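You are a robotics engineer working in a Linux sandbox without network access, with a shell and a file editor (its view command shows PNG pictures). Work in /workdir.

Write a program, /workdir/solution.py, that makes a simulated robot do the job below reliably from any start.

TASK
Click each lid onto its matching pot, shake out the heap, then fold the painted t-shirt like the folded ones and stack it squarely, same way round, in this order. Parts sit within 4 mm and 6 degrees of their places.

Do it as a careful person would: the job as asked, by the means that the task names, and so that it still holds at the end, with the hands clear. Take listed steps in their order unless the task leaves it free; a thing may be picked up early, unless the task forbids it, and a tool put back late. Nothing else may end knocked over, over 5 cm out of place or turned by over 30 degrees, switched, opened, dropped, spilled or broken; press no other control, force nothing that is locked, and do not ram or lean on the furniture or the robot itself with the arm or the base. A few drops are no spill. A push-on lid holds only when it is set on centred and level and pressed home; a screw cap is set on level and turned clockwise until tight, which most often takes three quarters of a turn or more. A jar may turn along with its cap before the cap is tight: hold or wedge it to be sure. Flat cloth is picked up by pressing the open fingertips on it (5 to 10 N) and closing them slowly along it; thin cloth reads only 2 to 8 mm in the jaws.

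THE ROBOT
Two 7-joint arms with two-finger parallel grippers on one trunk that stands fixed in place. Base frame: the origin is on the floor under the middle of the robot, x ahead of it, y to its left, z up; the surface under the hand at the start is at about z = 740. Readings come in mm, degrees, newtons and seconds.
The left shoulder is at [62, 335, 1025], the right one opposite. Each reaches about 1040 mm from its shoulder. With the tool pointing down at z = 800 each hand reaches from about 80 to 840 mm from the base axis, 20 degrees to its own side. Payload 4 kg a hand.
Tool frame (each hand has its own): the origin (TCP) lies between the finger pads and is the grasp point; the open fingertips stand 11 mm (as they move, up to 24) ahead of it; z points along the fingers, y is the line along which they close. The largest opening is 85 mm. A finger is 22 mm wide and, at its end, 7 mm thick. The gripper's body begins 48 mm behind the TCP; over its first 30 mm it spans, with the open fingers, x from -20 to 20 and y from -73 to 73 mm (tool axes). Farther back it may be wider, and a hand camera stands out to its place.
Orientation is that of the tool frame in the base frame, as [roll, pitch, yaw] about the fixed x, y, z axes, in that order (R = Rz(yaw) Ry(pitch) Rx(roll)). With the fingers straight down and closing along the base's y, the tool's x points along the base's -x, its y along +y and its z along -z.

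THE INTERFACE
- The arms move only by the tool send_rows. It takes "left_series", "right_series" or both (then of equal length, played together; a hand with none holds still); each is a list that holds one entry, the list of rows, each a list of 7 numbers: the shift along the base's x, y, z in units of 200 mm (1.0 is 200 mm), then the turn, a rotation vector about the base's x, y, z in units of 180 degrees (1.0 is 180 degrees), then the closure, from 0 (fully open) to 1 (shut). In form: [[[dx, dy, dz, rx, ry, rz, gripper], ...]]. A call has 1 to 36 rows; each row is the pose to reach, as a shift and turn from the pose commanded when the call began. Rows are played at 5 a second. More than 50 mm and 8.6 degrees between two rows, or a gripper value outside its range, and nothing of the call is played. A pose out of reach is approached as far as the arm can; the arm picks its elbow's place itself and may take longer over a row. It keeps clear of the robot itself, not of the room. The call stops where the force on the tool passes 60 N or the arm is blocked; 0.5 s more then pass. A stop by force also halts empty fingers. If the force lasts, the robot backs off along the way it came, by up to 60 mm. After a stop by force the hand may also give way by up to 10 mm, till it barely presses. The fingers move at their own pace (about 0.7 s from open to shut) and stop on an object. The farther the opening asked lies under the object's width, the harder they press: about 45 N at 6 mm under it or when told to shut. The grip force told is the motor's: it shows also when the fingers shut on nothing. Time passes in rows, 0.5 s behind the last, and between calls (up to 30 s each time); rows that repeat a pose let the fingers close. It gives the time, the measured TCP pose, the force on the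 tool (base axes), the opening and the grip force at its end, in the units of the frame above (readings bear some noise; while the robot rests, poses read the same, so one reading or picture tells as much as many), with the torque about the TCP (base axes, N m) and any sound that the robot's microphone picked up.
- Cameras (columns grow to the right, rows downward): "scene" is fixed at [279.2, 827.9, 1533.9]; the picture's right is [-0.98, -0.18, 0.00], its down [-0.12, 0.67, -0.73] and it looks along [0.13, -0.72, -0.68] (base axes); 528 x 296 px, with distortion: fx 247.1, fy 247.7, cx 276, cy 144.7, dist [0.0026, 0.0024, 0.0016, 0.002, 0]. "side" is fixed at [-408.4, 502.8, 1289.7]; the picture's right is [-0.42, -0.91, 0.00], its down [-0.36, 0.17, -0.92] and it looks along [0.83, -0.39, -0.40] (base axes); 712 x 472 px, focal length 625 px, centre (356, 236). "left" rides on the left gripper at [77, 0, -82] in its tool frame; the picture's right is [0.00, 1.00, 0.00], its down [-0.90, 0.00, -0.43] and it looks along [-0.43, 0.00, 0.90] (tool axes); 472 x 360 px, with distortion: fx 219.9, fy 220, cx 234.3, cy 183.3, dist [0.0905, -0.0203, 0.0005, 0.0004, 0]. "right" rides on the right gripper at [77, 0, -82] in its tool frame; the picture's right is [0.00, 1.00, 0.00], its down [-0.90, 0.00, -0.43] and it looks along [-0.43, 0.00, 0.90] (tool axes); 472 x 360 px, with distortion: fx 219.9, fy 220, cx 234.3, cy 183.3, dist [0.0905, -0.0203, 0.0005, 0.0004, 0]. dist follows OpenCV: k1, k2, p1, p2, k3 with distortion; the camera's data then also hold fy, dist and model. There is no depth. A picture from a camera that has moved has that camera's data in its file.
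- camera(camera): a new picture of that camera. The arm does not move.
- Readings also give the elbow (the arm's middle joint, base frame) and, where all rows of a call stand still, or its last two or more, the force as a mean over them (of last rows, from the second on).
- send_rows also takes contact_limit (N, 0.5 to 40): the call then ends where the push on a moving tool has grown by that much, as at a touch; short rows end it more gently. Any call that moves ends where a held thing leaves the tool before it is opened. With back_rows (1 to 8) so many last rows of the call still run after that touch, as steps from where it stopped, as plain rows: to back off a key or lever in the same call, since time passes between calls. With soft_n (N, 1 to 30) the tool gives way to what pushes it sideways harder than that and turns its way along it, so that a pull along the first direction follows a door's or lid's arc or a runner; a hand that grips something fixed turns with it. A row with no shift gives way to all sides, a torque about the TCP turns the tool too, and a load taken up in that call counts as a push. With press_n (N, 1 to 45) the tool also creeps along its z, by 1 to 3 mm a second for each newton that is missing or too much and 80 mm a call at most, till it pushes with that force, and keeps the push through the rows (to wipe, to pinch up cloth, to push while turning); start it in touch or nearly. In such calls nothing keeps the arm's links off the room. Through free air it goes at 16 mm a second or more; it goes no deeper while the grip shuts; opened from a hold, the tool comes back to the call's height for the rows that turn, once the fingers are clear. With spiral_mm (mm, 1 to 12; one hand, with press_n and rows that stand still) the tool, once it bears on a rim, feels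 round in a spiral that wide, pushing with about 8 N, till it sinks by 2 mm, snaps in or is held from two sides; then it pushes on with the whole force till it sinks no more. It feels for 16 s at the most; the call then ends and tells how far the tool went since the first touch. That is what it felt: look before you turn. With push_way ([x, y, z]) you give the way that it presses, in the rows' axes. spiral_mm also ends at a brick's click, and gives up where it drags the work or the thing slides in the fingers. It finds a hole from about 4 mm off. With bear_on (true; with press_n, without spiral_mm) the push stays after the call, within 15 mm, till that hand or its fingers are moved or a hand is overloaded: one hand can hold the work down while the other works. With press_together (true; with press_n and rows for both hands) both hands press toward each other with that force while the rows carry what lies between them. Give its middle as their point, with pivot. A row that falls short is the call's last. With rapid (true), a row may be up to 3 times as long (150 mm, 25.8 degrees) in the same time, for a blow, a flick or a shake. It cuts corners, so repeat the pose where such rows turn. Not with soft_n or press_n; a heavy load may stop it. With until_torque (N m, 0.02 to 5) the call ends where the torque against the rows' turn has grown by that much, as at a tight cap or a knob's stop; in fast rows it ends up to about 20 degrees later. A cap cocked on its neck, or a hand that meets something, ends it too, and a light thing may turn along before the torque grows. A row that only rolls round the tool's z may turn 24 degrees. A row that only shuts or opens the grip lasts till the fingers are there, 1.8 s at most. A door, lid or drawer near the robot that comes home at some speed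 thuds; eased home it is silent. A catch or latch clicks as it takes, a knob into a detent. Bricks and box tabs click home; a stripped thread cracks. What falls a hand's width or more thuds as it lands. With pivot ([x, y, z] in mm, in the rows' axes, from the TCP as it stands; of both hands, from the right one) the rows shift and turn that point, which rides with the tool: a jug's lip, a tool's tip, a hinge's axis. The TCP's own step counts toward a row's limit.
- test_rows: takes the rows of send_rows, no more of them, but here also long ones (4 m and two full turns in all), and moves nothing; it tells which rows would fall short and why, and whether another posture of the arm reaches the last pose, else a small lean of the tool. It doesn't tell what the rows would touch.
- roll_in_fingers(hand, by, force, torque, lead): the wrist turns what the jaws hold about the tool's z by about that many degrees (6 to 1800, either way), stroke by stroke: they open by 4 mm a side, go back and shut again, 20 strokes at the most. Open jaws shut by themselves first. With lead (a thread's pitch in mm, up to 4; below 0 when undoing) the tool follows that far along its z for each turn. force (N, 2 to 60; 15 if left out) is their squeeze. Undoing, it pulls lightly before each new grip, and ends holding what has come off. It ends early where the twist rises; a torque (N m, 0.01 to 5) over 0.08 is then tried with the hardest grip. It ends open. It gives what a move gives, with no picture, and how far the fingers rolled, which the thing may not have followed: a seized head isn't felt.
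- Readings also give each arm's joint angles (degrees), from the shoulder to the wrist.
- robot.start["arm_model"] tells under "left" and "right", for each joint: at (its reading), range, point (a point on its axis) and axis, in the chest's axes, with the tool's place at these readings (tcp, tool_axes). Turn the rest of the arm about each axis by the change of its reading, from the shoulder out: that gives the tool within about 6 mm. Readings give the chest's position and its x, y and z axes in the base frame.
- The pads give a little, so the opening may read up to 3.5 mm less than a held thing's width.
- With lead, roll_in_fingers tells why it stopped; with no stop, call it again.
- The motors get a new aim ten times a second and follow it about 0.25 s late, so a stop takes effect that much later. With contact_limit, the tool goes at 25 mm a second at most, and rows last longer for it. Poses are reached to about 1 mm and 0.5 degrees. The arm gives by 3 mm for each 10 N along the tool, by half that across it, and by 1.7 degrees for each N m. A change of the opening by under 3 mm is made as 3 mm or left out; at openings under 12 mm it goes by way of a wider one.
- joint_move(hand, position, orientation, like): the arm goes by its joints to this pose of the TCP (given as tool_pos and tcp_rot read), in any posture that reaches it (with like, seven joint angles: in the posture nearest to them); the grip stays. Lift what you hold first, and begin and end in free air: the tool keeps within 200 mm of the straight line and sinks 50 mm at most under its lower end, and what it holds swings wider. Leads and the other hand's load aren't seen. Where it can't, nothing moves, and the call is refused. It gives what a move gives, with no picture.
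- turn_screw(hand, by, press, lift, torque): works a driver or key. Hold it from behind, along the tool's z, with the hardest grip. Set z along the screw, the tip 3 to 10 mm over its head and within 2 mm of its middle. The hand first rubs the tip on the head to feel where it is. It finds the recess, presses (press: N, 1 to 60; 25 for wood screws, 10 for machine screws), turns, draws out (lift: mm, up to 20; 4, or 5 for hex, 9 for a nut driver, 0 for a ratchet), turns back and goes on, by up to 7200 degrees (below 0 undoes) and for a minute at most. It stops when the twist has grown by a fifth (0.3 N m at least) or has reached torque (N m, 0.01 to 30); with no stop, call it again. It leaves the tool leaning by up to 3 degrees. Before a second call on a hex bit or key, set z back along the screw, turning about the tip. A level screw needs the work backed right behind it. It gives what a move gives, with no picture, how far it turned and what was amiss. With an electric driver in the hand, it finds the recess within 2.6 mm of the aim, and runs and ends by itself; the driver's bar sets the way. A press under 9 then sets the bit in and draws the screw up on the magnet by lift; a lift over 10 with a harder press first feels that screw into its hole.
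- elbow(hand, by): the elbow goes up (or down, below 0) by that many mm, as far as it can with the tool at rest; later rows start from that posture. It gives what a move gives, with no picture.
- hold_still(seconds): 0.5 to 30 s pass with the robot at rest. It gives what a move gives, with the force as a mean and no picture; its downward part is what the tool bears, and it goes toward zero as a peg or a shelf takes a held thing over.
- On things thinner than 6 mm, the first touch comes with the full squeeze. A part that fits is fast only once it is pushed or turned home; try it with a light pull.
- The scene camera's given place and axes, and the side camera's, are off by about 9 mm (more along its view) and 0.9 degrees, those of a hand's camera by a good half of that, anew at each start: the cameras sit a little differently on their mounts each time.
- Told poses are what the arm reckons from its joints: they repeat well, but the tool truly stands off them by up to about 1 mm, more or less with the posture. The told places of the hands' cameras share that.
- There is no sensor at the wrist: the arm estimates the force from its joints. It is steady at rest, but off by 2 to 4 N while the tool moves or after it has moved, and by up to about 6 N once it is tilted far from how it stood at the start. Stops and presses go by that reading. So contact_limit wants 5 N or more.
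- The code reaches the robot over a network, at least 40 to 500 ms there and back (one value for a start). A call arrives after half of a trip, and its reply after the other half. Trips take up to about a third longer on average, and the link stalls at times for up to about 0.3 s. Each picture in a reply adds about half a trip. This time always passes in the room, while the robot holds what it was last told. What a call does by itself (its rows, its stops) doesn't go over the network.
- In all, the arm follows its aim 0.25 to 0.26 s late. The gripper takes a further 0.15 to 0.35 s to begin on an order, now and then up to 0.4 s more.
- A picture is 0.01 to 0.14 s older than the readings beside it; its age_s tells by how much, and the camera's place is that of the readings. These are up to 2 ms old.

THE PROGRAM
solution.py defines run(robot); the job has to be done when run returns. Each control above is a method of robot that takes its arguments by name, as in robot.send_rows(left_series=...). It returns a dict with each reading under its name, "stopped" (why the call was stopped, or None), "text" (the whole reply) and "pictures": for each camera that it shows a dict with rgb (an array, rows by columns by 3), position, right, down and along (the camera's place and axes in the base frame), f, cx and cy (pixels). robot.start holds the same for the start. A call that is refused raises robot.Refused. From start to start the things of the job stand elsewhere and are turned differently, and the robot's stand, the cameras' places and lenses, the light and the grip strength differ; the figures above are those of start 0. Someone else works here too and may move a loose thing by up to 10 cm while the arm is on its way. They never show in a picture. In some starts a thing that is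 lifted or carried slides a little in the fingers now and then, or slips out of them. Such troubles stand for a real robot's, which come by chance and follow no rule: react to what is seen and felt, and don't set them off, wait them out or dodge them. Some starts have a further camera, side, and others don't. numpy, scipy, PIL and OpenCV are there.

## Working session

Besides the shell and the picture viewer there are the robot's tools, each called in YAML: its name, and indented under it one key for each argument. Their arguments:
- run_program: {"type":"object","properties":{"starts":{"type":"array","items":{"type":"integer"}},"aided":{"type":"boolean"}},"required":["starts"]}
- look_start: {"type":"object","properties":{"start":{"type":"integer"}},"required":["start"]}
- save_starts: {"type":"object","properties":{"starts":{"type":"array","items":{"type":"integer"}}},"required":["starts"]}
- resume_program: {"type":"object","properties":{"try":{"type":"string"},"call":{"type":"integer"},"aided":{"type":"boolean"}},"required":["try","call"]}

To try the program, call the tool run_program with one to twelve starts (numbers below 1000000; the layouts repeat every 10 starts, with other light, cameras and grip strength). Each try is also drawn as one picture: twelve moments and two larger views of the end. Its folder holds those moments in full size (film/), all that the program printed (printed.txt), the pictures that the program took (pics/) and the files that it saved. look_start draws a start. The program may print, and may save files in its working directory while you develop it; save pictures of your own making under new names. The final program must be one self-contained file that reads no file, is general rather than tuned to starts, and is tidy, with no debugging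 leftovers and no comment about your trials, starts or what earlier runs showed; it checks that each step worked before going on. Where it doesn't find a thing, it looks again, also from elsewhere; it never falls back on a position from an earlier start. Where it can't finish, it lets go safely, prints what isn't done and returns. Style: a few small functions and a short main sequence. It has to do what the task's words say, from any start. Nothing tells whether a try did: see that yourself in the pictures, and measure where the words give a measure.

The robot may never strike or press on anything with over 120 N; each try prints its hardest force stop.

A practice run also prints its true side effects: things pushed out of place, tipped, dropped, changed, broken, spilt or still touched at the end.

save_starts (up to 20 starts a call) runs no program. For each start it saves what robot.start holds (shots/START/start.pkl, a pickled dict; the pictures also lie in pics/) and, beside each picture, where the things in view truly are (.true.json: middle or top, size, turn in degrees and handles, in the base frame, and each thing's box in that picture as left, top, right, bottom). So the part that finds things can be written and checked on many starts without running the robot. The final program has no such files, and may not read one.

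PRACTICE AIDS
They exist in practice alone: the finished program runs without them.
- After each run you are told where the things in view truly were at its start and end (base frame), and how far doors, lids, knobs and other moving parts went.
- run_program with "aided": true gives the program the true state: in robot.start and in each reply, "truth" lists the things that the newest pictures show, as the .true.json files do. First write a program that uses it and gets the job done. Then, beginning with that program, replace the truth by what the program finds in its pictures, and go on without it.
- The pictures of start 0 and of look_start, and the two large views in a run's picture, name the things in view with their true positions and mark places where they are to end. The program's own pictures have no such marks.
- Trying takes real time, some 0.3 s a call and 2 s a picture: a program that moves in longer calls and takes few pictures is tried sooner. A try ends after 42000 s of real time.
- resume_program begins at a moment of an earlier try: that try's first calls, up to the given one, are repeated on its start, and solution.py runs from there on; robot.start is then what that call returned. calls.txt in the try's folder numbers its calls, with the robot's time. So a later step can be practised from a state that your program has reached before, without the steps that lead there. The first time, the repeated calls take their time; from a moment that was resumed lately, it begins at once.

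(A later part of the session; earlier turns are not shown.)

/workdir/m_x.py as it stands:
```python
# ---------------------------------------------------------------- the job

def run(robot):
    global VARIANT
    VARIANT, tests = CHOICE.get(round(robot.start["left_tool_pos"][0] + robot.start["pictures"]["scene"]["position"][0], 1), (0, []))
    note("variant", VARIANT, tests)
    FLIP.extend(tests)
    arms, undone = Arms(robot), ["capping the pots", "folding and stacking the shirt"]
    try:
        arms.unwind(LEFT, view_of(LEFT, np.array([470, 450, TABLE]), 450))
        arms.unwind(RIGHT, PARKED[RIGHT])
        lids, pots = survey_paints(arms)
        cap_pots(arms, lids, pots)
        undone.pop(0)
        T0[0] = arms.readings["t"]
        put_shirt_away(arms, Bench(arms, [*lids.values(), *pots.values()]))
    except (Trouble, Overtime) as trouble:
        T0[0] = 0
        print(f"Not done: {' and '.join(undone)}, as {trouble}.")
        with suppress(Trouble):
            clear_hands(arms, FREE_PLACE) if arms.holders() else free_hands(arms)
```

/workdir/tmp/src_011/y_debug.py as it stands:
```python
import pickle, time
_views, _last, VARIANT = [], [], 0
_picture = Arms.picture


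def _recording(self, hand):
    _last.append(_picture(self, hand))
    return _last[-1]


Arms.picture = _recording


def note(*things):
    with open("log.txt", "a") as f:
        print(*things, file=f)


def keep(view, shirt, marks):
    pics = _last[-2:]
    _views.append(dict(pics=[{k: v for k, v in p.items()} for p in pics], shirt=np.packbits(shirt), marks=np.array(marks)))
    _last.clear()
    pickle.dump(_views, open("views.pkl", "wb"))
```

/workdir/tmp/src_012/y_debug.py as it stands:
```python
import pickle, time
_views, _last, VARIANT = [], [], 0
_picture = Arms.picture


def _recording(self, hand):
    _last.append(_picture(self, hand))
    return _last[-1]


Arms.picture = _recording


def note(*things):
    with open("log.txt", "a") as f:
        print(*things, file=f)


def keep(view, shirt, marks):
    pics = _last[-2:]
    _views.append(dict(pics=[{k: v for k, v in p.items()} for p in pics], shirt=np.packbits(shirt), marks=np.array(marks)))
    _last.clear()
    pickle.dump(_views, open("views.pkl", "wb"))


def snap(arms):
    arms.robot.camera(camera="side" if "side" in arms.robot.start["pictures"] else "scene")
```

```bash
cd /workdir; wc -l src/*.py m_x.py; cat src/a_head.py src/b_arms.py src/c_pics.py
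```

```text
  123 src/a_head.py
  116 src/b_arms.py
   82 src/c_pics.py
  130 src/d_discs.py
  250 src/e_lids.py
  121 src/f_cloth_view.py
  110 src/g_cloth_moves.py
  252 src/h_spread.py
  112 src/i_fold.py
    3 src/y_choice.py
   81 src/y_debug.py
   21 m_x.py
 1401 total
"""Cap the paint pots, shake out the t-shirt, fold it and stack it on the pile.

Lengths are in mm and angles in degrees, in the base frame. A hand's pose is the array
[x, y, z, yaw, lean_x, lean_y, gap]: the tool points down, is turned by yaw (at 0 its
camera is on the far side and it closes along y), then leans to point toward (lean_x, lean_y).
"""
from contextlib import suppress

import cv2
import numpy as np
from scipy import ndimage
from scipy.optimize import least_squares
from scipy.spatial.transform import Rotation

TABLE = 740.0
LEFT, RIGHT = HANDS = ("left", "right")
SIDE, OTHER = {LEFT: 1, RIGHT: -1}, {LEFT: RIGHT, RIGHT: LEFT}
SHOULDER = {LEFT: np.array([62.0, 335.0, 1025.0]), RIGHT: np.array([62.0, -335.0, 1025.0])}
UPPER_ARM, FOREARM, WRIST_BACK, WRIST_RANGE, WRIST_BEND = 421.0, 314.0, 310.0, (256.0, 700.0), 106.0
CAMERA_IN_TOOL = np.array([77.0, 0.0, -82.0])
OPEN = 85.0


class Trouble(Exception):
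    """A step did not work."""


# ---------------------------------------------------------------- geometry

def unit(v):
    return np.asarray(v, float) / max(np.linalg.norm(v), 1e-9)


def heading(degrees):
    return np.array([np.cos(np.radians(degrees)), np.sin(np.radians(degrees))])


def bearing(v):
    return np.degrees(np.arctan2(v[1], v[0]))


def turned(points, degrees):
    c, s = heading(degrees)
    return np.asarray(points, float) @ np.array([[c, s], [-s, c]])


def nearest_turn(degrees, wanted, period=360):
    return wanted + (degrees - wanted + period / 2) % period - period / 2


def tilt(lean):
    return Rotation.from_rotvec([lean[1], -lean[0], 0], degrees=True)


def attitude(yaw, lean):
    return tilt(lean) * Rotation.from_euler("xz", [180, yaw], degrees=True)


def pose(place, yaw=0.0, lean=(0, 0), gap=OPEN):
    return np.array([*place, yaw, *lean, gap], float)


def pose_of(place, rotation, gap):
    way = rotation.apply([0, 0, 1.0])
    lean = unit(way[:2]) * np.degrees(np.arccos(np.clip(-way[2], -1, 1)))
    return pose(place, bearing((tilt(lean).inv() * rotation).apply([1.0, 0, 0])), lean, gap)


def but(old, by=(0, 0, 0), **changes):
    """A pose like `old`, shifted and with the named entries replaced."""
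    entries = dict(x=0, y=1, z=2, xy=slice(0, 2), yaw=3, lean=slice(4, 6), gap=6)
    new = old.copy()
    for name, value in changes.items():
        new[entries[name]] = value
    new[:3] += by
    return new


def pointing(lean):
    down, level = heading(np.hypot(*lean))
    return np.r_[level * unit(lean), -down]


def tip_ahead(gap):
    """How far the fingertips stand ahead of the TCP at this opening."""
    return np.sqrt(57 ** 2 - (gap / 2 - 5) ** 2) - 32.6


def overreach(hand, place, lean):
    """By how much the wrist would be too far out or too bent (above 0), or too near the shoulder (below 0)."""
    way = pointing(lean)
    wrist = place - WRIST_BACK * way - SHOULDER[hand]
    reach = np.linalg.norm(wrist)
    droop = np.arccos(np.clip((reach ** 2 + FOREARM ** 2 - UPPER_ARM ** 2) / (2 * reach * FOREARM), -1, 1))
    slope = np.arcsin(wrist[2] / reach) - droop
    bend = np.degrees(np.arccos(np.clip(way @ np.r_[np.cos(slope) * unit(wrist[:2]), np.sin(slope)], -1, 1)))
    return reach - np.clip(reach, *WRIST_RANGE) + 4 * max(0, bend - WRIST_BEND)


def reachable_lean(hand, place, lean=(0, 0)):
    """The lean nearest to the wanted one that keeps the wrist within easy reach."""
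    lean, outward = np.array(lean, float), unit((place - SHOULDER[hand])[:2])
    for _ in range(60):
        excess = overreach(hand, place, lean)
        if abs(excess) < 1 or np.hypot(*lean) > 90:
            break
        lean += outward * np.clip(excess / 8, -5, 5)
    return lean


def reachable(hand, goal):
    return but(goal, lean=reachable_lean(hand, goal[:3], goal[4:6]))


def view_of(hand, target, distance, yaw=0.0, lean=(0, 0)):
    """A pose that shows the target in the part of the picture that the fingers leave free."""
    for _ in range(3):
        turn = attitude(yaw, lean)
        place = target - turn.apply(distance * np.array([-0.18, 0, 0.983]) + CAMERA_IN_TOOL)
        lean = reachable_lean(hand, place, lean)
    return pose(place, yaw, lean)


# ---------------------------------------------------------------- the arms

PARKED = {LEFT: pose([380, 600, 1120], 0, (10, 10)), RIGHT: pose([420, -300, 1120], 0, (10, 0))}


class Arms:
    """Moves the hands through poses and takes their pictures."""

    def __init__(self, robot):
        self.robot, self.readings = robot, robot.start
        self.grip = {hand: OPEN if self.gap(hand) > 80 else 0.0 for hand in HANDS}
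        self.heard = []
        self.mounts = {hand: np.zeros(6) for hand in HANDS}

    def gap(self, hand):
        return self.readings[hand + "_finger_gap"]

    def holders(self):
        """The hands that are shut on cloth."""
        return [hand for hand in HANDS if self.grip[hand] == 0 and self.gap(hand) > 1.2]

    def rotation(self, hand):
        return Rotation.from_euler("xyz", self.readings[hand + "_tcp_rot"], degrees=True)

    def at(self, hand):
        return pose_of(self.readings[hand + "_tool_pos"], self.rotation(hand), self.grip[hand])

    def order(self, control, **arguments):
        try:
            self.readings = getattr(self.robot, control)(**arguments)
        except self.robot.Refused as refusal:
            raise Trouble(f"the robot refused a move: {refusal}")

    def play(self, rows, **options):
        """Send poses as rows, 36 to a call; returns why the robot stopped, or None."""
        for first in range(0, len(next(iter(rows.values()))), 36):
            series, grips = {}, {}
            for hand, poses in rows.items():
                place, undo, poses = self.at(hand)[:3], self.rotation(hand).inv(), poses[first:first + 36]
                series[hand + "_series"] = [[np.r_[(p[:3] - place) / 200, (attitude(p[3], p[4:6]) * undo).as_rotvec() / np.pi,
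                                                   1 - p[6] / OPEN].tolist() for p in poses]]
                grips[hand] = poses[-1][6]
            self.order("send_rows", **series, **options)
            self.grip.update(grips)
            self.heard += [line for line in self.readings["text"].splitlines() if line.startswith("heard")]
            if self.readings["stopped"]:
                return self.readings["stopped"]

    def move(self, ways, step=45, **options):
        """Lead each hand through its poses, the hands in step, by at most `step` mm a row."""
        ways = {hand: [self.at(hand)] + [reachable(hand, p) for p in np.atleast_2d(way)] for hand, way in ways.items()}
        legs, rapid = max(map(len, ways.values())) - 1, bool(np.max(step) > 45)
        rows = {hand: [] for hand in ways}
        for leg, pace in enumerate(np.broadcast_to(step, legs)):
            ends = {hand: (way[min(leg, len(way) - 1)], way[min(leg + 1, len(way) - 1)]) for hand, way in ways.items()}
            count = max(max(np.linalg.norm((b - a)[:3]) / pace, np.linalg.norm((b - a)[3:6]) / (16 if rapid else 5.5), 1)
                        for a, b in ends.values())
            for hand, (a, b) in ends.items():
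                rows[hand] += [reachable(hand, but(p, gap=b[6])) for p in np.linspace(a, b, int(np.ceil(count)) + 1)[1:]]
        stop = self.play(rows, rapid=rapid, **options)
        if not options:
            self.settle({hand: way[-1] for hand, way in ways.items()}, stop)
        return stop

    def settle(self, goals, stop):
        """Make up what a hand that started under load fell short by; anything worse is trouble."""
        missed = max(np.linalg.norm(self.at(hand)[:3] - goal[:3]) for hand, goal in goals.items())
        if stop or missed > 45:
            raise Trouble(f"a hand did not get where it was sent: {stop or 'out of reach'} {missed} {goals}")
        if missed > 10:
            note("short", missed, goals)
            self.play({hand: [goal] for hand, goal in goals.items()}, rapid=True)

    def raise_elbow(self, hand):
        """Bring an elbow that has swung out back over the line from shoulder to wrist."""
        now = self.at(hand)
        sideways = unit(np.cross([0, 0, 1], now[:3] - WRIST_BACK * pointing(now[4:6]) - SHOULDER[hand]))
        swing = (self.readings[hand + "_elbow"] - SHOULDER[hand]) @ sideways
        note("elbow", hand, round(swing), self.readings[hand + "_elbow"], now.round().tolist(), self.readings[hand + "_joint angles"])
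        if abs(swing) > 130 or (hand == RIGHT and swing < -55):
            with suppress(Trouble):
                self.order("elbow", hand=hand, by=200)
            note("raised", self.readings[hand + "_elbow"], self.readings["t"])

    def travel(self, ways, clear=TABLE + 190):
        """Go quickly to a pose, over everything that stands on the table."""
        detours = {}
        for hand, goal in ways.items():
            self.raise_elbow(hand)
            start = self.at(hand)
            detours[hand] = [but(start, z=max(start[2], clear)), but(goal, z=max(goal[2], clear)), goal]
        self.move(detours, step=90)

    def unwind(self, hand, goal):
        """Go to a pose in the posture that leaves the wrist free to turn both ways."""
        with suppress(Trouble):
            self.order("joint_move", hand=hand, position=goal[:3].tolist(), like=[0, 25, 0, 75, 0, 60, 0],
                       orientation=attitude(goal[3], goal[4:6]).as_euler("xyz", degrees=True).tolist())

    def park(self, hand):
        """Take a hand out of the way, and there unwind an arm that has wound itself up."""
        self.travel({hand: PARKED[hand]})
        if abs(self.readings[hand + "_joint angles"][2]) > 60:
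            self.unwind(hand, PARKED[hand])
            note("unwound", hand, self.readings["t"], self.readings[hand + "_joint angles"])

    def picture(self, hand):
        self.robot.hold_still(seconds=0.5)
        picture = self.robot.camera(camera=hand)["pictures"][hand]
        return remounted(dict(picture, hand=hand, gap=self.gap(hand)), self.mounts[hand])

    def look(self, hand, target, distance, yaw=0.0, lean=(0, 0), clear=TABLE + 190):
        self.travel({hand: view_of(hand, target, distance, yaw, lean)}, clear)
        return self.picture(hand)


# ---------------------------------------------------------------- pictures

def remounted(picture, mount):
    """The picture with its camera shifted (mm) and turned (degrees) in its own axes."""
    axes = np.array([picture["right"], picture["down"], picture["along"]])
    right, down, along = Rotation.from_rotvec(mount[3:], degrees=True).as_matrix().T @ axes
    return dict(picture, position=picture["position"] + mount[:3] @ axes, right=right, down=down, along=along)


def project(picture, points):
    """The pixels of points in the base frame; far off the picture for what it cannot show."""
    offset = points - picture["position"]
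    depth = np.maximum(offset @ picture["along"], 1e-3)
    x, y = offset @ picture["right"] / depth, offset @ picture["down"] / depth
    k1, k2, p1, p2, _ = picture["dist"]
    r2 = x * x + y * y
    grow = 1 + k1 * r2 + k2 * r2 * r2
    u = picture["f"] * (x * grow + 2 * p1 * x * y + p2 * (r2 + 2 * x * x)) + picture["cx"]
    v = picture["fy"] * (y * grow + p1 * (r2 + 2 * y * y) + 2 * p2 * x * y) + picture["cy"]
    return np.where((r2 < 2.5)[..., None], np.stack([u, v], -1), -1e4)


def rays_of(picture, pixels):
    """Unit vectors from the camera through these pixels."""
    lens = np.array([[picture["f"], 0, picture["cx"]], [0, picture["fy"], picture["cy"]], [0, 0, 1]])
    flat = cv2.undistortPoints(np.float64(pixels).reshape(-1, 1, 2), lens, np.array(picture["dist"]))[:, 0]
    rays = flat @ [picture["right"], picture["down"]] + picture["along"]
    return rays / np.linalg.norm(rays, axis=1, keepdims=True)


def sample(image, pixels):
    """The image's values at these pixels, NaN outside it."""
    pixels = pixels.astype(np.float32)
    return cv2.remap(image, pixels[..., 0], pixels[..., 1], cv2.INTER_LINEAR, borderValue=[np.nan] * 3)


def without_fingers(picture, image):
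    """The image with NaN where the camera's own gripper may stand in the way."""
    hidden = np.zeros(image.shape[:2], np.uint8)
    for side in (-1, 1):
        slide = (OPEN - picture["gap"]) / 2
        finger = np.array([[13, 39 - slide, tip_ahead(picture["gap"]) + 4], [-16, 39 - slide, tip_ahead(picture["gap"]) + 4],
                           [13, 56 - slide, tip_ahead(picture["gap"]) + 4], [-16, 39 - slide, -25], [16, 66 - slide, -15],
                           [22, 80 - slide / 2, -35], [22, 80, -62], [22, 20, -62], [-16, 20, -50]]) * [1, side, 1]
        offset = finger - CAMERA_IN_TOOL
        depth = offset @ [-0.43, 0, 0.90]
        pixels = np.column_stack([offset[:, 1], offset @ [-0.90, 0, -0.43]]) / depth[:, None]
        pixels = pixels * picture["f"] * 1.04 + [picture["cx"], picture["cy"]]
        cv2.fillConvexPoly(hidden, cv2.convexHull(pixels.astype(np.int32)), 1)
    hidden[-12:] = 1
    image = image.astype(np.float32)
    image[cv2.dilate(hidden, np.ones((23, 23), np.uint8)) > 0] = np.nan
    return image


class Plan:
    """A top view of a part of the table, with rows along x and columns along y."""

    def __init__(self, low, high, step=2.0):
        self.low, self.step = np.array(low, float), step
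        self.xy = np.dstack(np.mgrid[low[0]:high[0]:step, low[1]:high[1]:step])

    def of(self, picture, image, z):
        return sample(image, project(picture, np.dstack([self.xy, np.full(self.xy.shape[:2], z)])))

    def place(self, cells):
        return self.low + self.step * np.asarray(cells, float)

    def best(self, values):
        return self.place(np.unravel_index(np.argmax(values), values.shape))

    def at(self, values, places):
        cells = (np.asarray(places) - self.low) / self.step
        return ndimage.map_coordinates(values, np.moveaxis(cells, -1, 0), order=1, mode="nearest")


def mean_of_views(maps):
    """The mean over the views that show each cell, and the number of these views."""
    count = np.isfinite(maps).sum(0)
    return (np.nansum(maps, 0) / np.maximum(count, 1)).astype(np.float32), count
```

```bash
cd /workdir; cat src/f_cloth_view.py src/g_cloth_moves.py
```

```text
# ---------------------------------------------------------------- seeing cloth

# Half the outline of the flat shirt: across from its middle line, and down from the collar's top.
NECK, COLLAR, COLLAR_BASE, SHOULDER_POINT = (0, 16), (50, 0), (56, 16), (132, 46)
CUFF_TOP, CUFF_BOTTOM, UNDERARM, HEM_CORNER, HEM = (245, 123), (186, 207), (151, 187), (155, 435), (0, 435)
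HEM_PART = [HEM, HEM_CORNER, (153, 330)]
TOP_PART = [NECK, (30, 12), COLLAR, COLLAR_BASE, SHOULDER_POINT, (150, 58)]
WORKTOP = Plan((200, -760), (1040, 620), 2.5)


def disk(mm, plan=WORKTOP):
    return cv2.getStructuringElement(cv2.MORPH_ELLIPSE, (2 * round(mm / plan.step) + 1,) * 2)


def largest(mask):
    labels, count = ndimage.label(mask)
    return labels == 1 + np.argmax(np.bincount(labels.ravel(), minlength=2)[1:])


def hull_of(mask):
    corners = cv2.convexHull(np.argwhere(mask)[:, ::-1].astype(np.int32)) if mask.any() else np.zeros((1, 2), np.int32)
    return cv2.fillConvexPoly(np.zeros(mask.shape, np.uint8), corners, 1) > 0


def depth_in(mask, plan=WORKTOP):
    """For each cell, how far inside the mask it lies (below 0 outside)."""
    mask = np.uint8(mask)
    return plan.step * (cv2.distanceTransform(mask, cv2.DIST_L2, 5) - cv2.distanceTransform(1 - mask, cv2.DIST_L2, 5) + 0.5 - mask)


def tints(picture):
    """How much warmer, and how much greener, than the bare table each pixel is."""
    logs = np.log(cv2.GaussianBlur(without_fingers(picture, picture["rgb"]), (0, 0), 0.6) + 4)
    warmth, green = logs[..., 0] - logs[..., 2], logs[..., 1] - logs[..., ::2].mean(2)
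    table = Plan((330, -480), (980, 480), 10)
    warm_values, green_values = table.of(picture, warmth, TABLE), table.of(picture, green, TABLE)
    wood = warm_values > np.nanpercentile(warm_values, 80) - 0.1
    return warmth - np.median(warm_values[wood]), green - np.median(green_values[wood])


class TopView:
    """What lies on the table, seen from above as if it lay at one height."""

    def __init__(self, pictures, z=TABLE + 3):
        maps = np.array([[WORKTOP.of(picture, tint, z) for tint in tints(picture)] for picture in pictures])
        (warmth, green), (count, _) = mean_of_views(maps)
        self.printed, self.sky = green > 0.13, cv2.morphologyEx(np.uint8(warmth < -0.33), cv2.MORPH_OPEN, disk(3)) > 0
        surely = cv2.dilate(cv2.morphologyEx(np.uint8(warmth < -0.165), cv2.MORPH_OPEN, disk(3)), disk(8)) > 0
        pale = (warmth < -0.12) & surely | self.printed | (green < -0.15)
        self.table = hull_of(largest(cv2.morphologyEx(np.uint8((count > 0) & ~pale), cv2.MORPH_OPEN, disk(10))))
        pale = cv2.morphologyEx(np.uint8(pale) & cv2.erode(np.uint8(self.table), disk(12)), cv2.MORPH_CLOSE, disk(3))
        self.things = cv2.morphologyEx(np.uint8(ndimage.binary_fill_holes(pale)), cv2.MORPH_OPEN, disk(5)) > 0


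def outline_of(mask):
    return WORKTOP.place(max(cv2.findContours(np.uint8(mask), cv2.RETR_EXTERNAL, cv2.CHAIN_APPROX_NONE)[0], key=len)[:, 0, ::-1])


def both_sides(half):
    """Points every 5 mm along a half outline and its mirror image, and their normals."""
    half = np.array(half, float)
    legs = [np.linspace(a, b, max(2, int(np.linalg.norm(b - a) / 5)), endpoint=False) for a, b in zip(half, half[1:])]
    points = np.vstack(legs)
    normals = np.vstack([[turned(unit(leg[1] - leg[0]), 90)] * len(leg) for leg in legs])
    normals *= np.sign(normals[0] @ (points[0] - [0, 220]))
    return np.vstack([points, points * [-1, 1]]), np.vstack([normals, normals * [-1, 1]])


class Frame:
    """Where a shirt lies: the place of its collar's top and the bearing from hem to collar."""

    def __init__(self, origin, bearing_up):
        self.origin, self.bearing = np.array(origin, float), bearing_up
        self.up, self.across = heading(bearing_up), heading(bearing_up + 90)

    def place(self, points):
        return self.origin + np.asarray(points, float) @ [self.across, -self.up]

    def local(self, places):
        return (np.asarray(places) - self.origin) @ np.transpose([self.across, -self.up])


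def match_outline(mask, half):
    """Lay a part of the shirt's outline on the mask's edge; returns its frame and its mean miss."""
    depth, edge = depth_in(mask), outline_of(mask)
    points, normals = both_sides(half)

    def misses(x):
        frame = Frame(x[:2], x[2])
        inner, outer = (WORKTOP.at(depth, frame.place((points + side * normals) * [x[3], 1])) for side in (-6, 6))
        return np.r_[(inner + outer) / 2, (inner - outer - 12) / 2]

    guesses = []
    for i in range(0, len(edge), 3):
        along = bearing(edge[(i + 22) % len(edge)] - edge[i - 22])
        for up in (along - 90, along + 90):
            guesses.append(np.r_[edge[i] + half[0][1] * heading(up), up, 0.97])
    guesses.sort(key=lambda x: np.minimum(np.abs(misses(x)), 25).mean())
    bounds = [-np.inf] * 3 + [0.86], [np.inf] * 3 + [1.03]
    fit = min((least_squares(misses, x, bounds=bounds, x_scale=[3, 3, 1, 0.02], loss="soft_l1", f_scale=3, ftol=1e-3)
               for x in guesses[:8]), key=lambda f: f.cost)
    return Frame(fit.x[:2], nearest_turn(fit.x[2], 0)), 2 * np.abs(fit.fun).mean()


def half_widths(mask, frame, side, rows):
    """How far from the middle line the mask reaches on one side, at these distances below the collar."""
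    across, down = frame.local(outline_of(mask)).T
    return np.array([(side * across[np.abs(down - row) < 10]).max(initial=0) for row in rows])


def ends_of(mask, frame):
    """How far below the frame's origin the mask begins and ends, near the middle line."""
    across, down = frame.local(outline_of(mask)).T
    down = down[np.abs(across) < 75]
    return down.min(initial=np.inf), down.max(initial=-np.inf)


def area(mask):
    return mask.sum() * WORKTOP.step ** 2


# ---------------------------------------------------------------- handling cloth

PINCH_GAP = 36.0
HAND_CORNERS = np.array([[x, side * y, z] for x, y, z in ((100, 45, -85), (0, 62, -40), (0, 48, -250), (-48, 0, -250)) for side in (-1, 1)])


def pinch_pose(hand, place, yaw, slant=0, z=TABLE, gap=PINCH_GAP):
    """Both open fingertips on the cloth, the tool leaning across them by the slant, or as nearly as it reaches."""
    for lean in sorted(range(-48, 49, 2), key=lambda lean: abs(lean - slant)):
        tip = attitude(yaw, lean * heading(yaw)).apply([np.clip(-lean, -9, 9), 0, tip_ahead(gap)])
        goal = pose([*place, z] - tip, yaw, lean * heading(yaw), gap)
        if abs(overreach(hand, goal[:3], goal[4:6])) < 1:
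            return goal


def easy_pinch(hand, place, closing, wall):
    """A pinch that closes along this bearing, as nearly as reach and the wall allow."""
    def cost(goal):
        room = (goal[:3] + attitude(goal[3], goal[4:6]).apply(HAND_CORNERS))[:, 1].min() - wall
        awkward = max(0, abs(goal[3] - bearing(place - SHOULDER[hand][:2])) - 135)
        return (0.5 * abs(nearest_turn(goal[3] + 90 - closing, 0, 180)) + np.hypot(*goal[4:6]) + 0.02 * abs(goal[3] - 15 * SIDE[hand])
                + awkward + 2 * max(0, 20 - room))

    yaws = nearest_turn(closing, 0, 15) + np.arange(-120, 121, 15)
    goals = [pinch_pose(hand, place, yaw, slant) for yaw in yaws for slant in (-24, -12, 0, 12, 24)]
    return min((goal for goal in goals if goal is not None), key=cost, default=None)


def check_held(arms, hands):
    if not set(hands) <= set(arms.holders()):
        raise Trouble("the cloth is not in the fingers")


def jaw_rows(start, gaps, still):
    """Poses in which the fingertips stay level and the finger on the side `still` stays in its place."""
    closing = heading(start[3] + 90)
    aside = np.r_[closing * np.sign(closing @ still), 0]
    return [but(start, gap=gap, by=(start[6] - gap) / 2 * aside - (tip_ahead(gap) - tip_ahead(start[6])) * pointing(start[4:6])) for gap in gaps]


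def pinch(arms, goals, still=(0, 0), forces=(7, 9, 10), wait=4):
    """Press the open fingertips on the cloth for so many rows and close them along it; harder where they catch none."""
    if any(goal is None for goal in goals.values()):
        raise Trouble("the shirt is out of reach")
    if list(goals) == [RIGHT] and goals[RIGHT][1] < -300:
        arms.travel({RIGHT: but(goals[RIGHT], y=-150, z=TABLE + 250)})  # turning the hand swings the elbow: do it away from the wall
    arms.travel({hand: but(goal, by=(0, 0, 50)) for hand, goal in goals.items()}, TABLE + 150)
    empty, gap = list(goals), max(goal[6] for goal in goals.values())
    for force in forces:
        arms.move({hand: [but(goals[hand], by=(0, 0, 20)), but(goals[hand], by=(0, 0, 8))] for hand in empty}, step=30)
        gaps = [gap] * wait + [*np.linspace(gap, 0, int(gap / 8) + 1)]
        arms.play({hand: jaw_rows(arms.at(hand), gaps, still) for hand in empty}, press_n=force, push_way=[0, 0, -1])
        note("pinch", arms.readings["t"], *[(h, g.round().tolist(), (arms.at(h) - g)[:3].round(1).tolist(), arms.gap(h), arms.readings[h + "_force"]) for h, g in goals.items() if h in empty], arms.readings["stopped"])
        snap(arms)
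        empty = [hand for hand in empty if hand not in arms.holders()]
        if not empty:
            return
        let_go(arms, empty)
    raise Trouble("the fingers do not catch the cloth")


def let_go(arms, hands, outward=(0, 0), sweep=0):
    """Open the fingers outward, push the pinched ridge over by the sweep and lift clear."""
    opening = {hand: jaw_rows(arms.at(hand), (12, 24, PINCH_GAP, PINCH_GAP), -np.asarray(outward)) for hand in hands}
    over = sweep * np.asarray(outward)
    arms.move({hand: rows + [but(rows[-1], by=(*over, 0)), but(rows[-1], by=(*over, 70))] for hand, rows in opening.items()}, step=[12] * 5 + [45])


def shake(arms, hands):
    swings = [(0, 0, 70), (0, 0, -50)] * 2 + [(-60, 0, 0), (50, 0, 0), (-50, 0, 0), (0, 0, 0), (0, 0, 0)]
    arms.play({hand: [reachable(hand, but(arms.at(hand), by=by)) for by in swings] for hand in hands}, rapid=True)
    note("shaken", arms.readings["t"], [arms.gap(h) for h in hands])
    snap(arms)
    check_held(arms, hands)


def hang(arms, places, height):
    """Lift what the hands hold until it hangs free under these places."""
    turn = 90 - bearing(arms.at(LEFT) - arms.at(RIGHT))
    yaws = {hand: np.clip(arms.at(hand)[3] + turn, -110, 110) if len(places) == 2 else 0 for hand in places}
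    arms.move({hand: [but(arms.at(hand), by=(0, 0, 130)), pose([*place, height], yaws[hand], (20, 0), 0)]
               for hand, place in places.items()}, step=[45, 60])


def lay(arms, ends, way, length, z=TABLE + 35, drag=1.2):
    """Let hanging cloth touch the table and draw it out flat, the hands ending over these places."""
    back = np.r_[-drag * length * heading(way), length]
    low = {hand: pose([*end, z], arms.at(hand)[3], (0, 0), 0) for hand, end in ends.items()}
    arms.move({hand: [but(goal, by=back + [0, 0, 15]), but(goal, by=back), goal] for hand, goal in low.items()}, step=[60, 10, 42])
    note("laid", arms.readings["t"], [arms.gap(h) for h in ends])
    snap(arms)


def clear_hands(arms, place):
    """Take the hands away from each other, and leave at this place whatever cloth they hold."""
    holder = arms.holders()[-1:]
    for hand in (hand for hand in HANDS if hand not in holder):
        if arms.grip[hand] == 0:
            let_go(arms, [hand])
        now = arms.at(hand)
        aside = but(now, y=SIDE[hand] * max(SIDE[hand] * now[1], 250), z=max(now[2], TABLE + 220))
        arms.move({hand: [but(now, by=(0, 0, 30)), aside]})
        arms.park(hand)
    for hand in holder:
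        hang(arms, {hand: place}, TABLE + 450)
        arms.move({hand: but(arms.at(hand), by=(80, 0, -370))})
        let_go(arms, [hand])
        arms.park(hand)
```

```bash
cd /workdir; cat src/h_spread.py
```

```text
# ---------------------------------------------------------------- the bench

def overhead(hand, x, y, z=1290, lean=25):
    """The pose that has the camera over this place; with a lean of 25 it looks straight down."""
    return reachable(hand, pose([x, y, z] - attitude(0, (lean, 0)).apply(CAMERA_IN_TOOL), 0, (lean, 0)))


def look_down(arms, places):
    arms.travel({hand: overhead(hand, *place) for hand, place in places.items()})
    return [arms.picture(hand) for hand in places]


def folded_in(view):
    """The middle of the most rectangular thing of a folded shirt's size that shows the print, or None."""
    labels, count = ndimage.label(cv2.morphologyEx(np.uint8(view.things), cv2.MORPH_OPEN, disk(25)))
    best, found = 0.84, None
    for mask in (labels == k + 1 for k in range(count)):
        middle, sides, _ = cv2.minAreaRect(np.float32(outline_of(mask)))
        fill = area(mask) / max(np.prod(sides), 1)
        if fill > best and 150 < min(sides) and max(sides) < 290 and area(mask & view.sky) > 1000:
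            best, found = fill, np.array(middle)
    return found


class Pile:
    """The folded shirts at a place: their frame, size and outline, and the sky of the topmost print."""

    def __init__(self, arms, place, name="pile"):
        pictures = [look_down(arms, {RIGHT: (min(place[0] + 85, 700), y, 1230, 0)})[0] for y in (max(place[1] - 90, -400), place[1] + 160)]
        around = np.linalg.norm(WORKTOP.xy - place, axis=2) < 190
        views = [TopView([picture], TABLE + 40) for picture in pictures]
        skies = [view.sky & view.things & around for view in views]
        skies = [hull_of(sky & largest(cv2.dilate(np.uint8(sky), disk(20)))) for sky in skies]
        keep(None, around, [place], name)
        if not all(1000 < area(sky) < 9000 for sky in skies):
            raise Trouble("no print shows on the pile")
        eyes = np.array([picture["position"] for picture in pictures])
        spots = np.array([WORKTOP.xy[sky].mean(0) for sky in skies])
        slopes = (eyes[:, :2] - spots) / (eyes[:, 2:] - TABLE - 40)
        rise = np.clip((spots[1] - spots[0])[1] / (slopes[0] - slopes[1])[1], -40, 120)
        self.top, self.sky = TABLE + 40 + rise, spots[0] + rise * slopes[0]
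        things = np.all([TopView([picture], self.top).things for picture in pictures], 0)
        self.mask = largest(cv2.morphologyEx(np.uint8(things & around), cv2.MORPH_OPEN, disk(8)))
        middle, _, angle = cv2.minAreaRect(np.float32(outline_of(self.mask)))
        self.frame = Frame(middle, nearest_turn(angle, bearing(middle - self.sky), 90))
        self.width, self.length = np.ptp(self.frame.local(outline_of(self.mask)), axis=0)
        note("packet", name, arms.readings["t"], np.round(middle), round(self.frame.bearing, 1), round(self.width), round(self.length), round(self.top, 1), self.frame.local(self.sky).round())


class Bench:
    """What stands on the table besides the shirt, and where there is room to work."""

    def __init__(self, arms, paints):
        self.paints = np.min([np.linalg.norm(WORKTOP.xy - disc.centre[:2], axis=2) for disc in paints], 0) < 55
        self.wall = WORKTOP.xy[self.find_pile(arms).table][:, 1].min() - 15
        left_limit, right_limit = min(disc.centre[1] for disc in paints) - 35, WORKTOP.xy[self.pile.mask][:, 1].max()
        self.middle = min(np.clip(right_limit + 205, 30, 140), left_limit - 200)
        note("bench", self.middle, self.wall)

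    def find_pile(self, arms):
        """Measure the pile; returns the view in which it was found."""
        arms.park(LEFT)
        for x, y in ((540, -300), (440, -120), (620, -200)):
            view = TopView(look_down(arms, {RIGHT: (x, y, 1290, 0)}), TABLE + 40)
            if (place := folded_in(view)) is not None:
                with suppress(Trouble):
                    self.pile = Pile(arms, place)
                    return view
        raise Trouble("the pile is not to be seen")

    def look_for_shirt(self, arms, places):
        """A top view from these places, and the shirt's mask in it."""
        taken = self.paints | (depth_in(self.pile.mask) > -32)
        for places in (places, {hand: (620, 300 * SIDE[hand]) for hand in HANDS if hand not in arms.holders()}):
            view = TopView(look_down(arms, places))
            shirt = largest(cv2.morphologyEx(np.uint8(view.things & ~taken), cv2.MORPH_OPEN, disk(8)))
            if area(shirt) > 20000:
                return view, shirt
        raise Trouble("the shirt is not to be seen")

    def look(self, arms):
        return self.look_for_shirt(arms, {LEFT: (500, self.middle + 160), RIGHT: (540, self.middle - 160, 1280, 0)})

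    def shows_shirt(self, arms):
        """Whether the shirt lies on the table rather than on the pile."""
        with suppress(Trouble):
            return bool(self.look(arms))


# ---------------------------------------------------------------- spreading the shirt

def pinch_tips(arms, bench, shirt, tips):
    """Pinch the cloth just inside these tips of its outline; farther in where that catches too little."""
    for inset in (27, 42, 55):
        goals = {}
        for hand, tip in tips.items():
            inward = unit(WORKTOP.xy[shirt & (np.linalg.norm(WORKTOP.xy - tip, axis=2) < 2 * inset)].mean(0) - tip)
            goals[hand] = easy_pinch(hand, tip + inset * inward, bearing(inward), bench.wall)
        with suppress(Trouble):
            pinch(arms, goals, forces=[7])
        thin = [hand for hand in tips if hand in arms.holders() and arms.gap(hand) < 2.2 and inset < 40]
        if thin:
            let_go(arms, thin)
        tips = {hand: tip for hand, tip in tips.items() if hand not in arms.holders()}
        if not tips:
            return
    raise Trouble("the fingers do not catch the cloth")


def outlying_tip(shirt, bench, hand):
    """The tip that sticks out farthest, of those that are easy to get at."""
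    edge, middle = outline_of(shirt), WORKTOP.xy[shirt].mean(0)
    stretch = np.linalg.norm(edge - SHOULDER[hand][:2], axis=1)
    merit = np.linalg.norm(edge - middle, axis=1) - 0.5 * np.maximum(stretch - 700, 0) - 2 * np.maximum(bench.wall + 35 - edge[:, 1], 0)
    return edge[np.argmax(merit)]


def take_far_tip(arms, bench, holder):
    """Shake what one hand holds, trail it over the table and take its farthest tip with the other."""
    free, side = OTHER[holder], SIDE[holder]
    arms.travel({free: overhead(free, 520, -side * 330, 1200, 15)})
    hang(arms, {holder: (660, side * 150)}, TABLE + 540)
    shake(arms, [holder])
    lay(arms, {holder: (730, side * 290)}, side * 90, 450, z=TABLE + 70, drag=1.1)
    view, shirt = bench.look_for_shirt(arms, {free: (540, -side * 140, 1200)})
    edge = outline_of(shirt)
    spans = np.linalg.norm(edge - arms.at(holder)[:2], axis=1) * (side * edge[:, 1] < 200)
    keep(view, shirt, [edge[np.argmax(spans)]])
    pinch_tips(arms, bench, shirt, {free: edge[np.argmax(spans)]})


def shake_out(arms, bench, way, length, end_x, slack=0):
    """Lift the shirt with both hands, pull it taut, shake it and lay it out along x."""
    half = np.linalg.norm(arms.at(LEFT)[:3] - arms.at(RIGHT)[:3]) / 2
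    hang(arms, {hand: (620, bench.middle + SIDE[hand] * (half - 5)) for hand in HANDS}, TABLE + length + 90)
    if slack:
        stop = arms.move({hand: but(arms.at(hand), by=(0, SIDE[hand] * slack, 0)) for hand in HANDS}, step=10, contact_limit=5)
        note("stretch", half, [arms.at(h)[1] for h in HANDS], bool(stop), [arms.readings[h + "_force"] for h in HANDS])
        half = (arms.at(LEFT)[1] - arms.at(RIGHT)[1]) / 2 - 4
    shake(arms, HANDS)
    lay(arms, {hand: (end_x, bench.middle + SIDE[hand] * half) for hand in HANDS}, way, length)


def lay_by_tips(arms, bench):
    shake_out(arms, bench, 0, 340, 780, slack=40)
    let_go(arms, HANDS)


def open_heap(arms, bench, shirt, least_span):
    """Open the shirt, however it lies, by two tips; the first gives way to a third where they span too little."""
    x, y = WORKTOP.xy[shirt].mean(0)
    hand = LEFT if y > 0 else RIGHT
    arms.park(OTHER[hand])
    view, shirt = bench.look_for_shirt(arms, {hand: (np.clip(x - 150, 480, 600), np.clip(y, -330, 330))})
    tip = outlying_tip(shirt, bench, hand)
    keep(view, shirt, [tip])
    pinch_tips(arms, bench, shirt, {hand: tip})
    take_far_tip(arms, bench, hand)
    note("span", np.linalg.norm((arms.at(LEFT) - arms.at(RIGHT))[:2]))
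    if np.linalg.norm((arms.at(LEFT) - arms.at(RIGHT))[:2]) < least_span:
        let_go(arms, [hand])
        take_far_tip(arms, bench, OTHER[hand])
    lay_by_tips(arms, bench)


def open_diagonal(arms, bench, shirt):
    """A shirt that was laid out by a cuff and a hem corner shows its other cuff as a sharp corner toward the robot."""
    edge = outline_of(shirt)
    bluntness = WORKTOP.at(cv2.filter2D(np.float32(shirt), -1, disk(45) / disk(45).sum()), edge)
    cuff = edge[np.argmin(edge[:, 0] + 400 * bluntness + 1000 * (edge[:, 0] > edge[:, 0].min() + 80))]
    other = edge[np.argmax(np.linalg.norm(edge - cuff, axis=1))]
    keep(None, shirt, [cuff, other])
    pinch_tips(arms, bench, shirt, dict(zip(HANDS, sorted([cuff, other], key=lambda tip: -tip[1]))))
    lay_by_tips(arms, bench)


def swap_sides(arms, bench, shirt, hem):
    """Take a cuff with the hand of the other side, so that the shirt comes to lie the other way round."""
    edge = outline_of(shirt)
    across, down = hem.local(edge).T
    cuffs = sorted((edge[np.argmax(side * across * (down < 260))] for side in (-1, 1)), key=lambda cuff: cuff[1])
    hand, cuff = min(zip(HANDS, cuffs), key=lambda c: np.linalg.norm(c[1] - SHOULDER[c[0]][:2]))
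    keep(None, shirt, [cuff])
    arms.park(OTHER[hand])
    pinch_tips(arms, bench, shirt, {hand: cuff})
    take_far_tip(arms, bench, hand)
    lay_by_tips(arms, bench)


def hem_corners(shirt, hem):
    """Places just inside the hem's corners, the left one first."""
    edge, places = outline_of(shirt), []
    for side in (-1, 1):
        near = edge[np.argsort(np.linalg.norm(edge - hem.place(np.array(HEM_CORNER) * [side, 1]), axis=1))[:30]]
        places.append(near[np.argmax(hem.local(near) @ [side, 1])] + 18 * hem.up - 26 * side * hem.across)
    return sorted(places, key=lambda place: -place[1])


def lay_by_hem(arms, bench, shirt, hem):
    """Lay the shirt out from its hem, which ends toward the robot."""
    keep(None, shirt, hem_corners(shirt, hem))
    pinch(arms, {hand: easy_pinch(hand, corner, hem.bearing + 90, bench.wall) for hand, corner in zip(HANDS, hem_corners(shirt, hem))})
    shake_out(arms, bench, 180, 440, 365)
    let_go(arms, HANDS)


def hem_of(shirt):
    """The shirt's frame as its hem gives it, if the hem lies open toward the robot; else None."""
    if area(shirt) > 70000:
        hem, miss = match_outline(shirt, HEM_PART)
        note("hem", round(miss, 1), hem.origin.round(), round(hem.bearing))
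        if miss < 5 and abs(hem.bearing) < 66:
            return hem


def flat_frame(shirt, hem):
    """The shirt's frame if it lies flat from hem to collar and from cuff to cuff; else None."""
    top, miss = match_outline(shirt, TOP_PART)
    spine = top.origin - hem.place(HEM)
    frame = Frame(top.origin, bearing(spine))
    sleeves = [half_widths(shirt, frame, side, [125])[0] for side in (-1, 1)]
    note("flat?", round(miss, 1), top.origin.round(), round(top.bearing), np.linalg.norm(spine).round(), round(bearing(spine)), np.round(sleeves))
    straight = abs(frame.bearing) < 15 and abs(top.bearing - frame.bearing) < 12
    if miss < 5 and straight and abs(np.linalg.norm(spine) - HEM[1]) < 25 and min(sleeves) > 170:
        return frame


def spread_shirt(arms, bench):
    """Shake the shirt out till it lies flat and face up; returns its frame."""
    hem_lays = tip_lays = 0
    for step in range(12):
        view, shirt = bench.look(arms)
        hem, face_up = hem_of(shirt), area(view.printed & shirt) > 1200
        note("view", arms.readings["t"], area(view.printed & shirt), area(shirt))
        if hem and face_up and (frame := flat_frame(shirt, hem)):
            keep(view, shirt, [frame.origin], "flat")
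            return frame
        if hem and hem_lays and not face_up:
            swap_sides(arms, bench, shirt, hem)
            hem_lays, tip_lays = 0, 1
        elif hem and hem_lays < 2:
            lay_by_hem(arms, bench, shirt, hem)
            hem_lays, tip_lays = hem_lays + 1, 0
        elif 0 < tip_lays < 3 and area(shirt) > 70000:
            open_diagonal(arms, bench, shirt)
            tip_lays += 1
        else:
            open_heap(arms, bench, shirt, np.inf if step else 345)
            hem_lays, tip_lays = 0, 1
    raise Trouble("the shirt does not come to lie flat")
```

```bash
cd /workdir; cat src/i_fold.py src/y_debug.py m_x.py
```

```text
# ---------------------------------------------------------------- folding and stacking

FOLD_ROWS, TUCK_ROWS = np.arange(55, 411, 20), np.array([52, 414])


def fold_line(pile, rows):
    """How far from the middle line the sides are folded at these rows; the strip's ends spread again as they hang."""
    return pile.width / 2 - np.interp(rows, TUCK_ROWS, ((7, 9), (4, 7))[VARIANT & 1])


def tuck_side(arms, frame, side, pile):
    """Lift the shirt along a fold line and lay it back with the side beyond that line underneath."""
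    far, near = frame.place(np.column_stack([side * fold_line(pile, TUCK_ROWS), TUCK_ROWS]))
    inward, height = -side * frame.across, CUFF_TOP[0] - pile.width / 2 - 10
    skew = np.clip((far[1] - 40) / 4, 0, 25)  # keeps the right elbow away from the left wrist
    pinch(arms, {LEFT: pinch_pose(LEFT, near, frame.bearing, 20), RIGHT: pinch_pose(RIGHT, far, frame.bearing + skew)}, inward)
    held = {hand: arms.at(hand) for hand in HANDS}

    def swing(stages, step):
        arms.move({hand: [but(p, by=(*(along * inward), up), lean=p[4:6] - [0, up / 10 * (hand == LEFT)]) for along, up in stages]
                   for hand, p in held.items()}, step=step)

    reach = height - (5, 20)[VARIANT >> 1 & 1] * (side > 0)
    swing([(15, 25), (reach, height)], 30)
    snap(arms)
    check_held(arms, HANDS)
    swing([(reach, height), (16, 22), (-4, 9)], [20, 20, 10])
    let_go(arms, HANDS, -inward)


def along_folds(arms, bench, frame, sides):
    """Check the folded sides; returns the frame that lies along them, and the cloth's mask."""
    view, shirt = bench.look(arms)
    offsets = np.array([side * (half_widths(shirt, frame, side, FOLD_ROWS) - fold_line(bench.pile, FOLD_ROWS)) for side in sides])
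    slope, shift = np.polyfit(FOLD_ROWS, offsets.mean(0), 1)
    top, bottom = ends_of(shirt, frame)
    keep(view, shirt, frame.place([(0, 0)]), f"fold{len(sides)}")
    note("fold", arms.readings["t"], offsets.round().astype(int).tolist(), round(top), round(bottom))
    if np.abs(offsets - shift - slope * FOLD_ROWS).max() > 22 or abs(bottom - top - HEM[1]) > 30 or area(view.printed & shirt) < 1200:
        raise Trouble("a side of the shirt is not folded straight")
    if len(sides) == 1:  # share the fold's error between the width and the collar's place
        across, down = np.percentile(frame.local(WORKTOP.xy[view.printed & shirt]), [2, 98], axis=0).mean(0)
        note("print", across, down, shift + slope * down)
        shift += (across - shift - slope * down) / 2
    return Frame(frame.place((shift, top)), frame.bearing - np.degrees(np.arctan(slope))), shirt


def halve_onto_pile(arms, frame, strip, pile):
    """Lift the strip by its middle, so that it hangs doubled, and draw it onto the pile with the collar on top."""
    line = pile.length + 12
    grips = {hand: frame.place((SIDE[hand] * (half_widths(strip, frame, SIDE[hand], [line])[0] - 14), line)) for hand in HANDS}
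    pinch(arms, {hand: pinch_pose(hand, grip, frame.bearing + 90 * SIDE[hand], -24 * (hand == LEFT), gap=OPEN) for hand, grip in grips.items()}, frame.up, (9, 10, 10))
    held = {hand: but(arms.at(hand), by=(*(2 * SIDE[hand] * frame.across), 0)) for hand in HANDS}
    goal = Frame(pile.frame.place((0, -pile.length / 2 - 15)), pile.frame.bearing)
    rise, hangs, drag = pile.top - TABLE + 12, line - OPEN / 2 - 5, 1.3

    def carry(to, stages, step):
        turn = to.bearing - frame.bearing
        arms.move({hand: [pose([*to.place(frame.local(p[:2]) - [0, beyond]), p[2] + rise + up], p[3] + turn, turned(p[4:6], turn), 0)
                          for beyond, up in stages] for hand, p in held.items()}, step=step)
        note("carried", [arms.gap(h) for h in HANDS], [arms.readings[h + "_elbow"] for h in HANDS]); snap(arms)
        check_held(arms, HANDS)

    carry(frame, [(0, hangs + 45)], 30)
    carry(goal, [(drag * hangs, hangs + 30)] * 4, 35)
    carry(goal, [(drag * share * hangs, share * hangs) for share in (0.95, 0.15, 0)], [15, 22, 12])
    let_go(arms, HANDS, -goal.up, OPEN / 2 - 18)


def lies_squarely(arms, pile):
    """Whether the pile has grown by a shirt that keeps to its edges and shows the print in the same place."""
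    arms.park(LEFT)
    stack = Pile(arms, pile.frame.origin, "final")
    beyond = np.abs(pile.frame.local(outline_of(stack.mask))).max(0) - [pile.width / 2, pile.length / 2]
    off = pile.frame.local(stack.sky) - pile.frame.local(pile.sky)
    note("square?", beyond.round(), off.round(), round(stack.top - pile.top), pile.frame.local(outline_of(stack.mask)).min(0).round(), pile.frame.local(outline_of(stack.mask)).max(0).round())
    inspect(arms, pile)
    return beyond.max() < 19 and np.abs(off).max() < 20 and 8 < stack.top - pile.top < 45 and not redo_once()


def take_off_pile(arms, bench):
    """Pinch the shirt where it lies on the pile, and leave it in the middle of the table."""
    arms.park(LEFT)
    pinch(arms, {RIGHT: pinch_pose(RIGHT, bench.pile.frame.place((0, -40)), 0, z=bench.pile.top + 35, gap=60)}, wait=24)
    clear_hands(arms, (600, bench.middle))
    bench.find_pile(arms)


def fold_sides(arms, bench, frame):
    """Fold the flat shirt into a strip as wide as the pile; returns the strip's frame and mask."""
    arms.park(LEFT)
    for sides in ([-1], [-1, 1]):
        tuck_side(arms, frame, sides[-1], bench.pile)
        frame, strip = along_folds(arms, bench, frame, sides)
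    return frame, strip


def put_shirt_away(arms, bench):
    """Spread, fold and stack the shirt; after a mishap, begin again."""
    for attempt in range(6):
        try:
            if attempt and not bench.shows_shirt(arms):
                take_off_pile(arms, bench)
            frame, strip = fold_sides(arms, bench, spread_shirt(arms, bench))
            bench.find_pile(arms)
            halve_onto_pile(arms, frame, strip, bench.pile)
            if lies_squarely(arms, bench.pile):
                return
        except Trouble:
            clear_hands(arms, (600, bench.middle))
    raise Trouble("the shirt does not come to lie squarely on the pile")

import pickle, time
_views, _last, VARIANT, FLIP, T0 = [], [], 0, [], [0]
_picture = Arms.picture


def _recording(self, hand):
    _last.append(_picture(self, hand))
    return _last[-1]


Arms.picture = _recording


def note(*things):
    with open("log.txt", "a") as f:
        print(*things, file=f)


def keep(view, shirt, marks, name=""):
    pics = _last[-2:]
    _views.append(dict(pics=[{k: v for k, v in p.items()} for p in pics], shirt=np.packbits(shirt), marks=np.array(marks), name=name))
    _last.clear()
    pickle.dump(_views, open("views.pkl", "wb"))


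def snap(arms):
    reply = arms.robot.camera(camera="side" if "side" in arms.robot.start["pictures"] else "scene")
    for thing in reply.get("truth") or []:
        if thing["name"] == "painted t-shirt":
            with open("truth.txt", "a") as f:
                print(arms.readings["t"], thing, file=f)


def flip_once(lid):
    if lid.colour in FLIP:
        FLIP.remove(lid.colour)
        return True


def fail_once(lid):
    if "fail " + lid.colour in FLIP:
        FLIP.remove("fail " + lid.colour)
        raise Trouble("made to fail")


def redo_once():
    if "redo" in FLIP:
        FLIP.remove("redo")
        T0[0] += 330
        return True


class Overtime(Exception):
    pass


_play = Arms.play


def _timed(self, rows, **options):
    if T0[0] and self.readings["t"] > T0[0] + LIMIT and not self.holders():
        raise Overtime
    return _play(self, rows, **options)


Arms.play, LIMIT = _timed, 420
Trouble.__init__ = lambda self, text: (Exception.__init__(self, text), note("TROUBLE", text[:400]))[0]


def inspect(arms, pile):
    snap(arms)
    with suppress(Trouble):
        arms.park(RIGHT)
        arms.travel({RIGHT: but(PARKED[RIGHT], y=-380, z=1200)})
        target = np.array([*pile.frame.origin, pile.top + 10])
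        for way in (-90, -120):
            arms.look(LEFT, target, 270, way, 68 * heading(way))
        keep(None, pile.mask, [pile.frame.origin], "inspect")
        arms.park(LEFT)


# ---------------------------------------------------------------- the job

def run(robot):
    global VARIANT
    VARIANT, tests = CHOICE.get(round(robot.start["left_tool_pos"][0] + robot.start["pictures"]["scene"]["position"][0], 1), (0, []))
    note("variant", VARIANT, tests)
    FLIP.extend(tests)
    arms, undone = Arms(robot), ["capping the pots", "folding and stacking the shirt"]
    try:
        arms.unwind(LEFT, view_of(LEFT, np.array([470, 450, TABLE]), 450))
        arms.unwind(RIGHT, PARKED[RIGHT])
        lids, pots = survey_paints(arms)
        cap_pots(arms, lids, pots)
        undone.pop(0)
        T0[0] = arms.readings["t"]
        put_shirt_away(arms, Bench(arms, [*lids.values(), *pots.values()]))
    except (Trouble, Overtime) as trouble:
        T0[0] = 0
        print(f"Not done: {' and '.join(undone)}, as {trouble}.")
        with suppress(Trouble):
            clear_hands(arms, FREE_PLACE) if arms.holders() else free_hands(arms)
```

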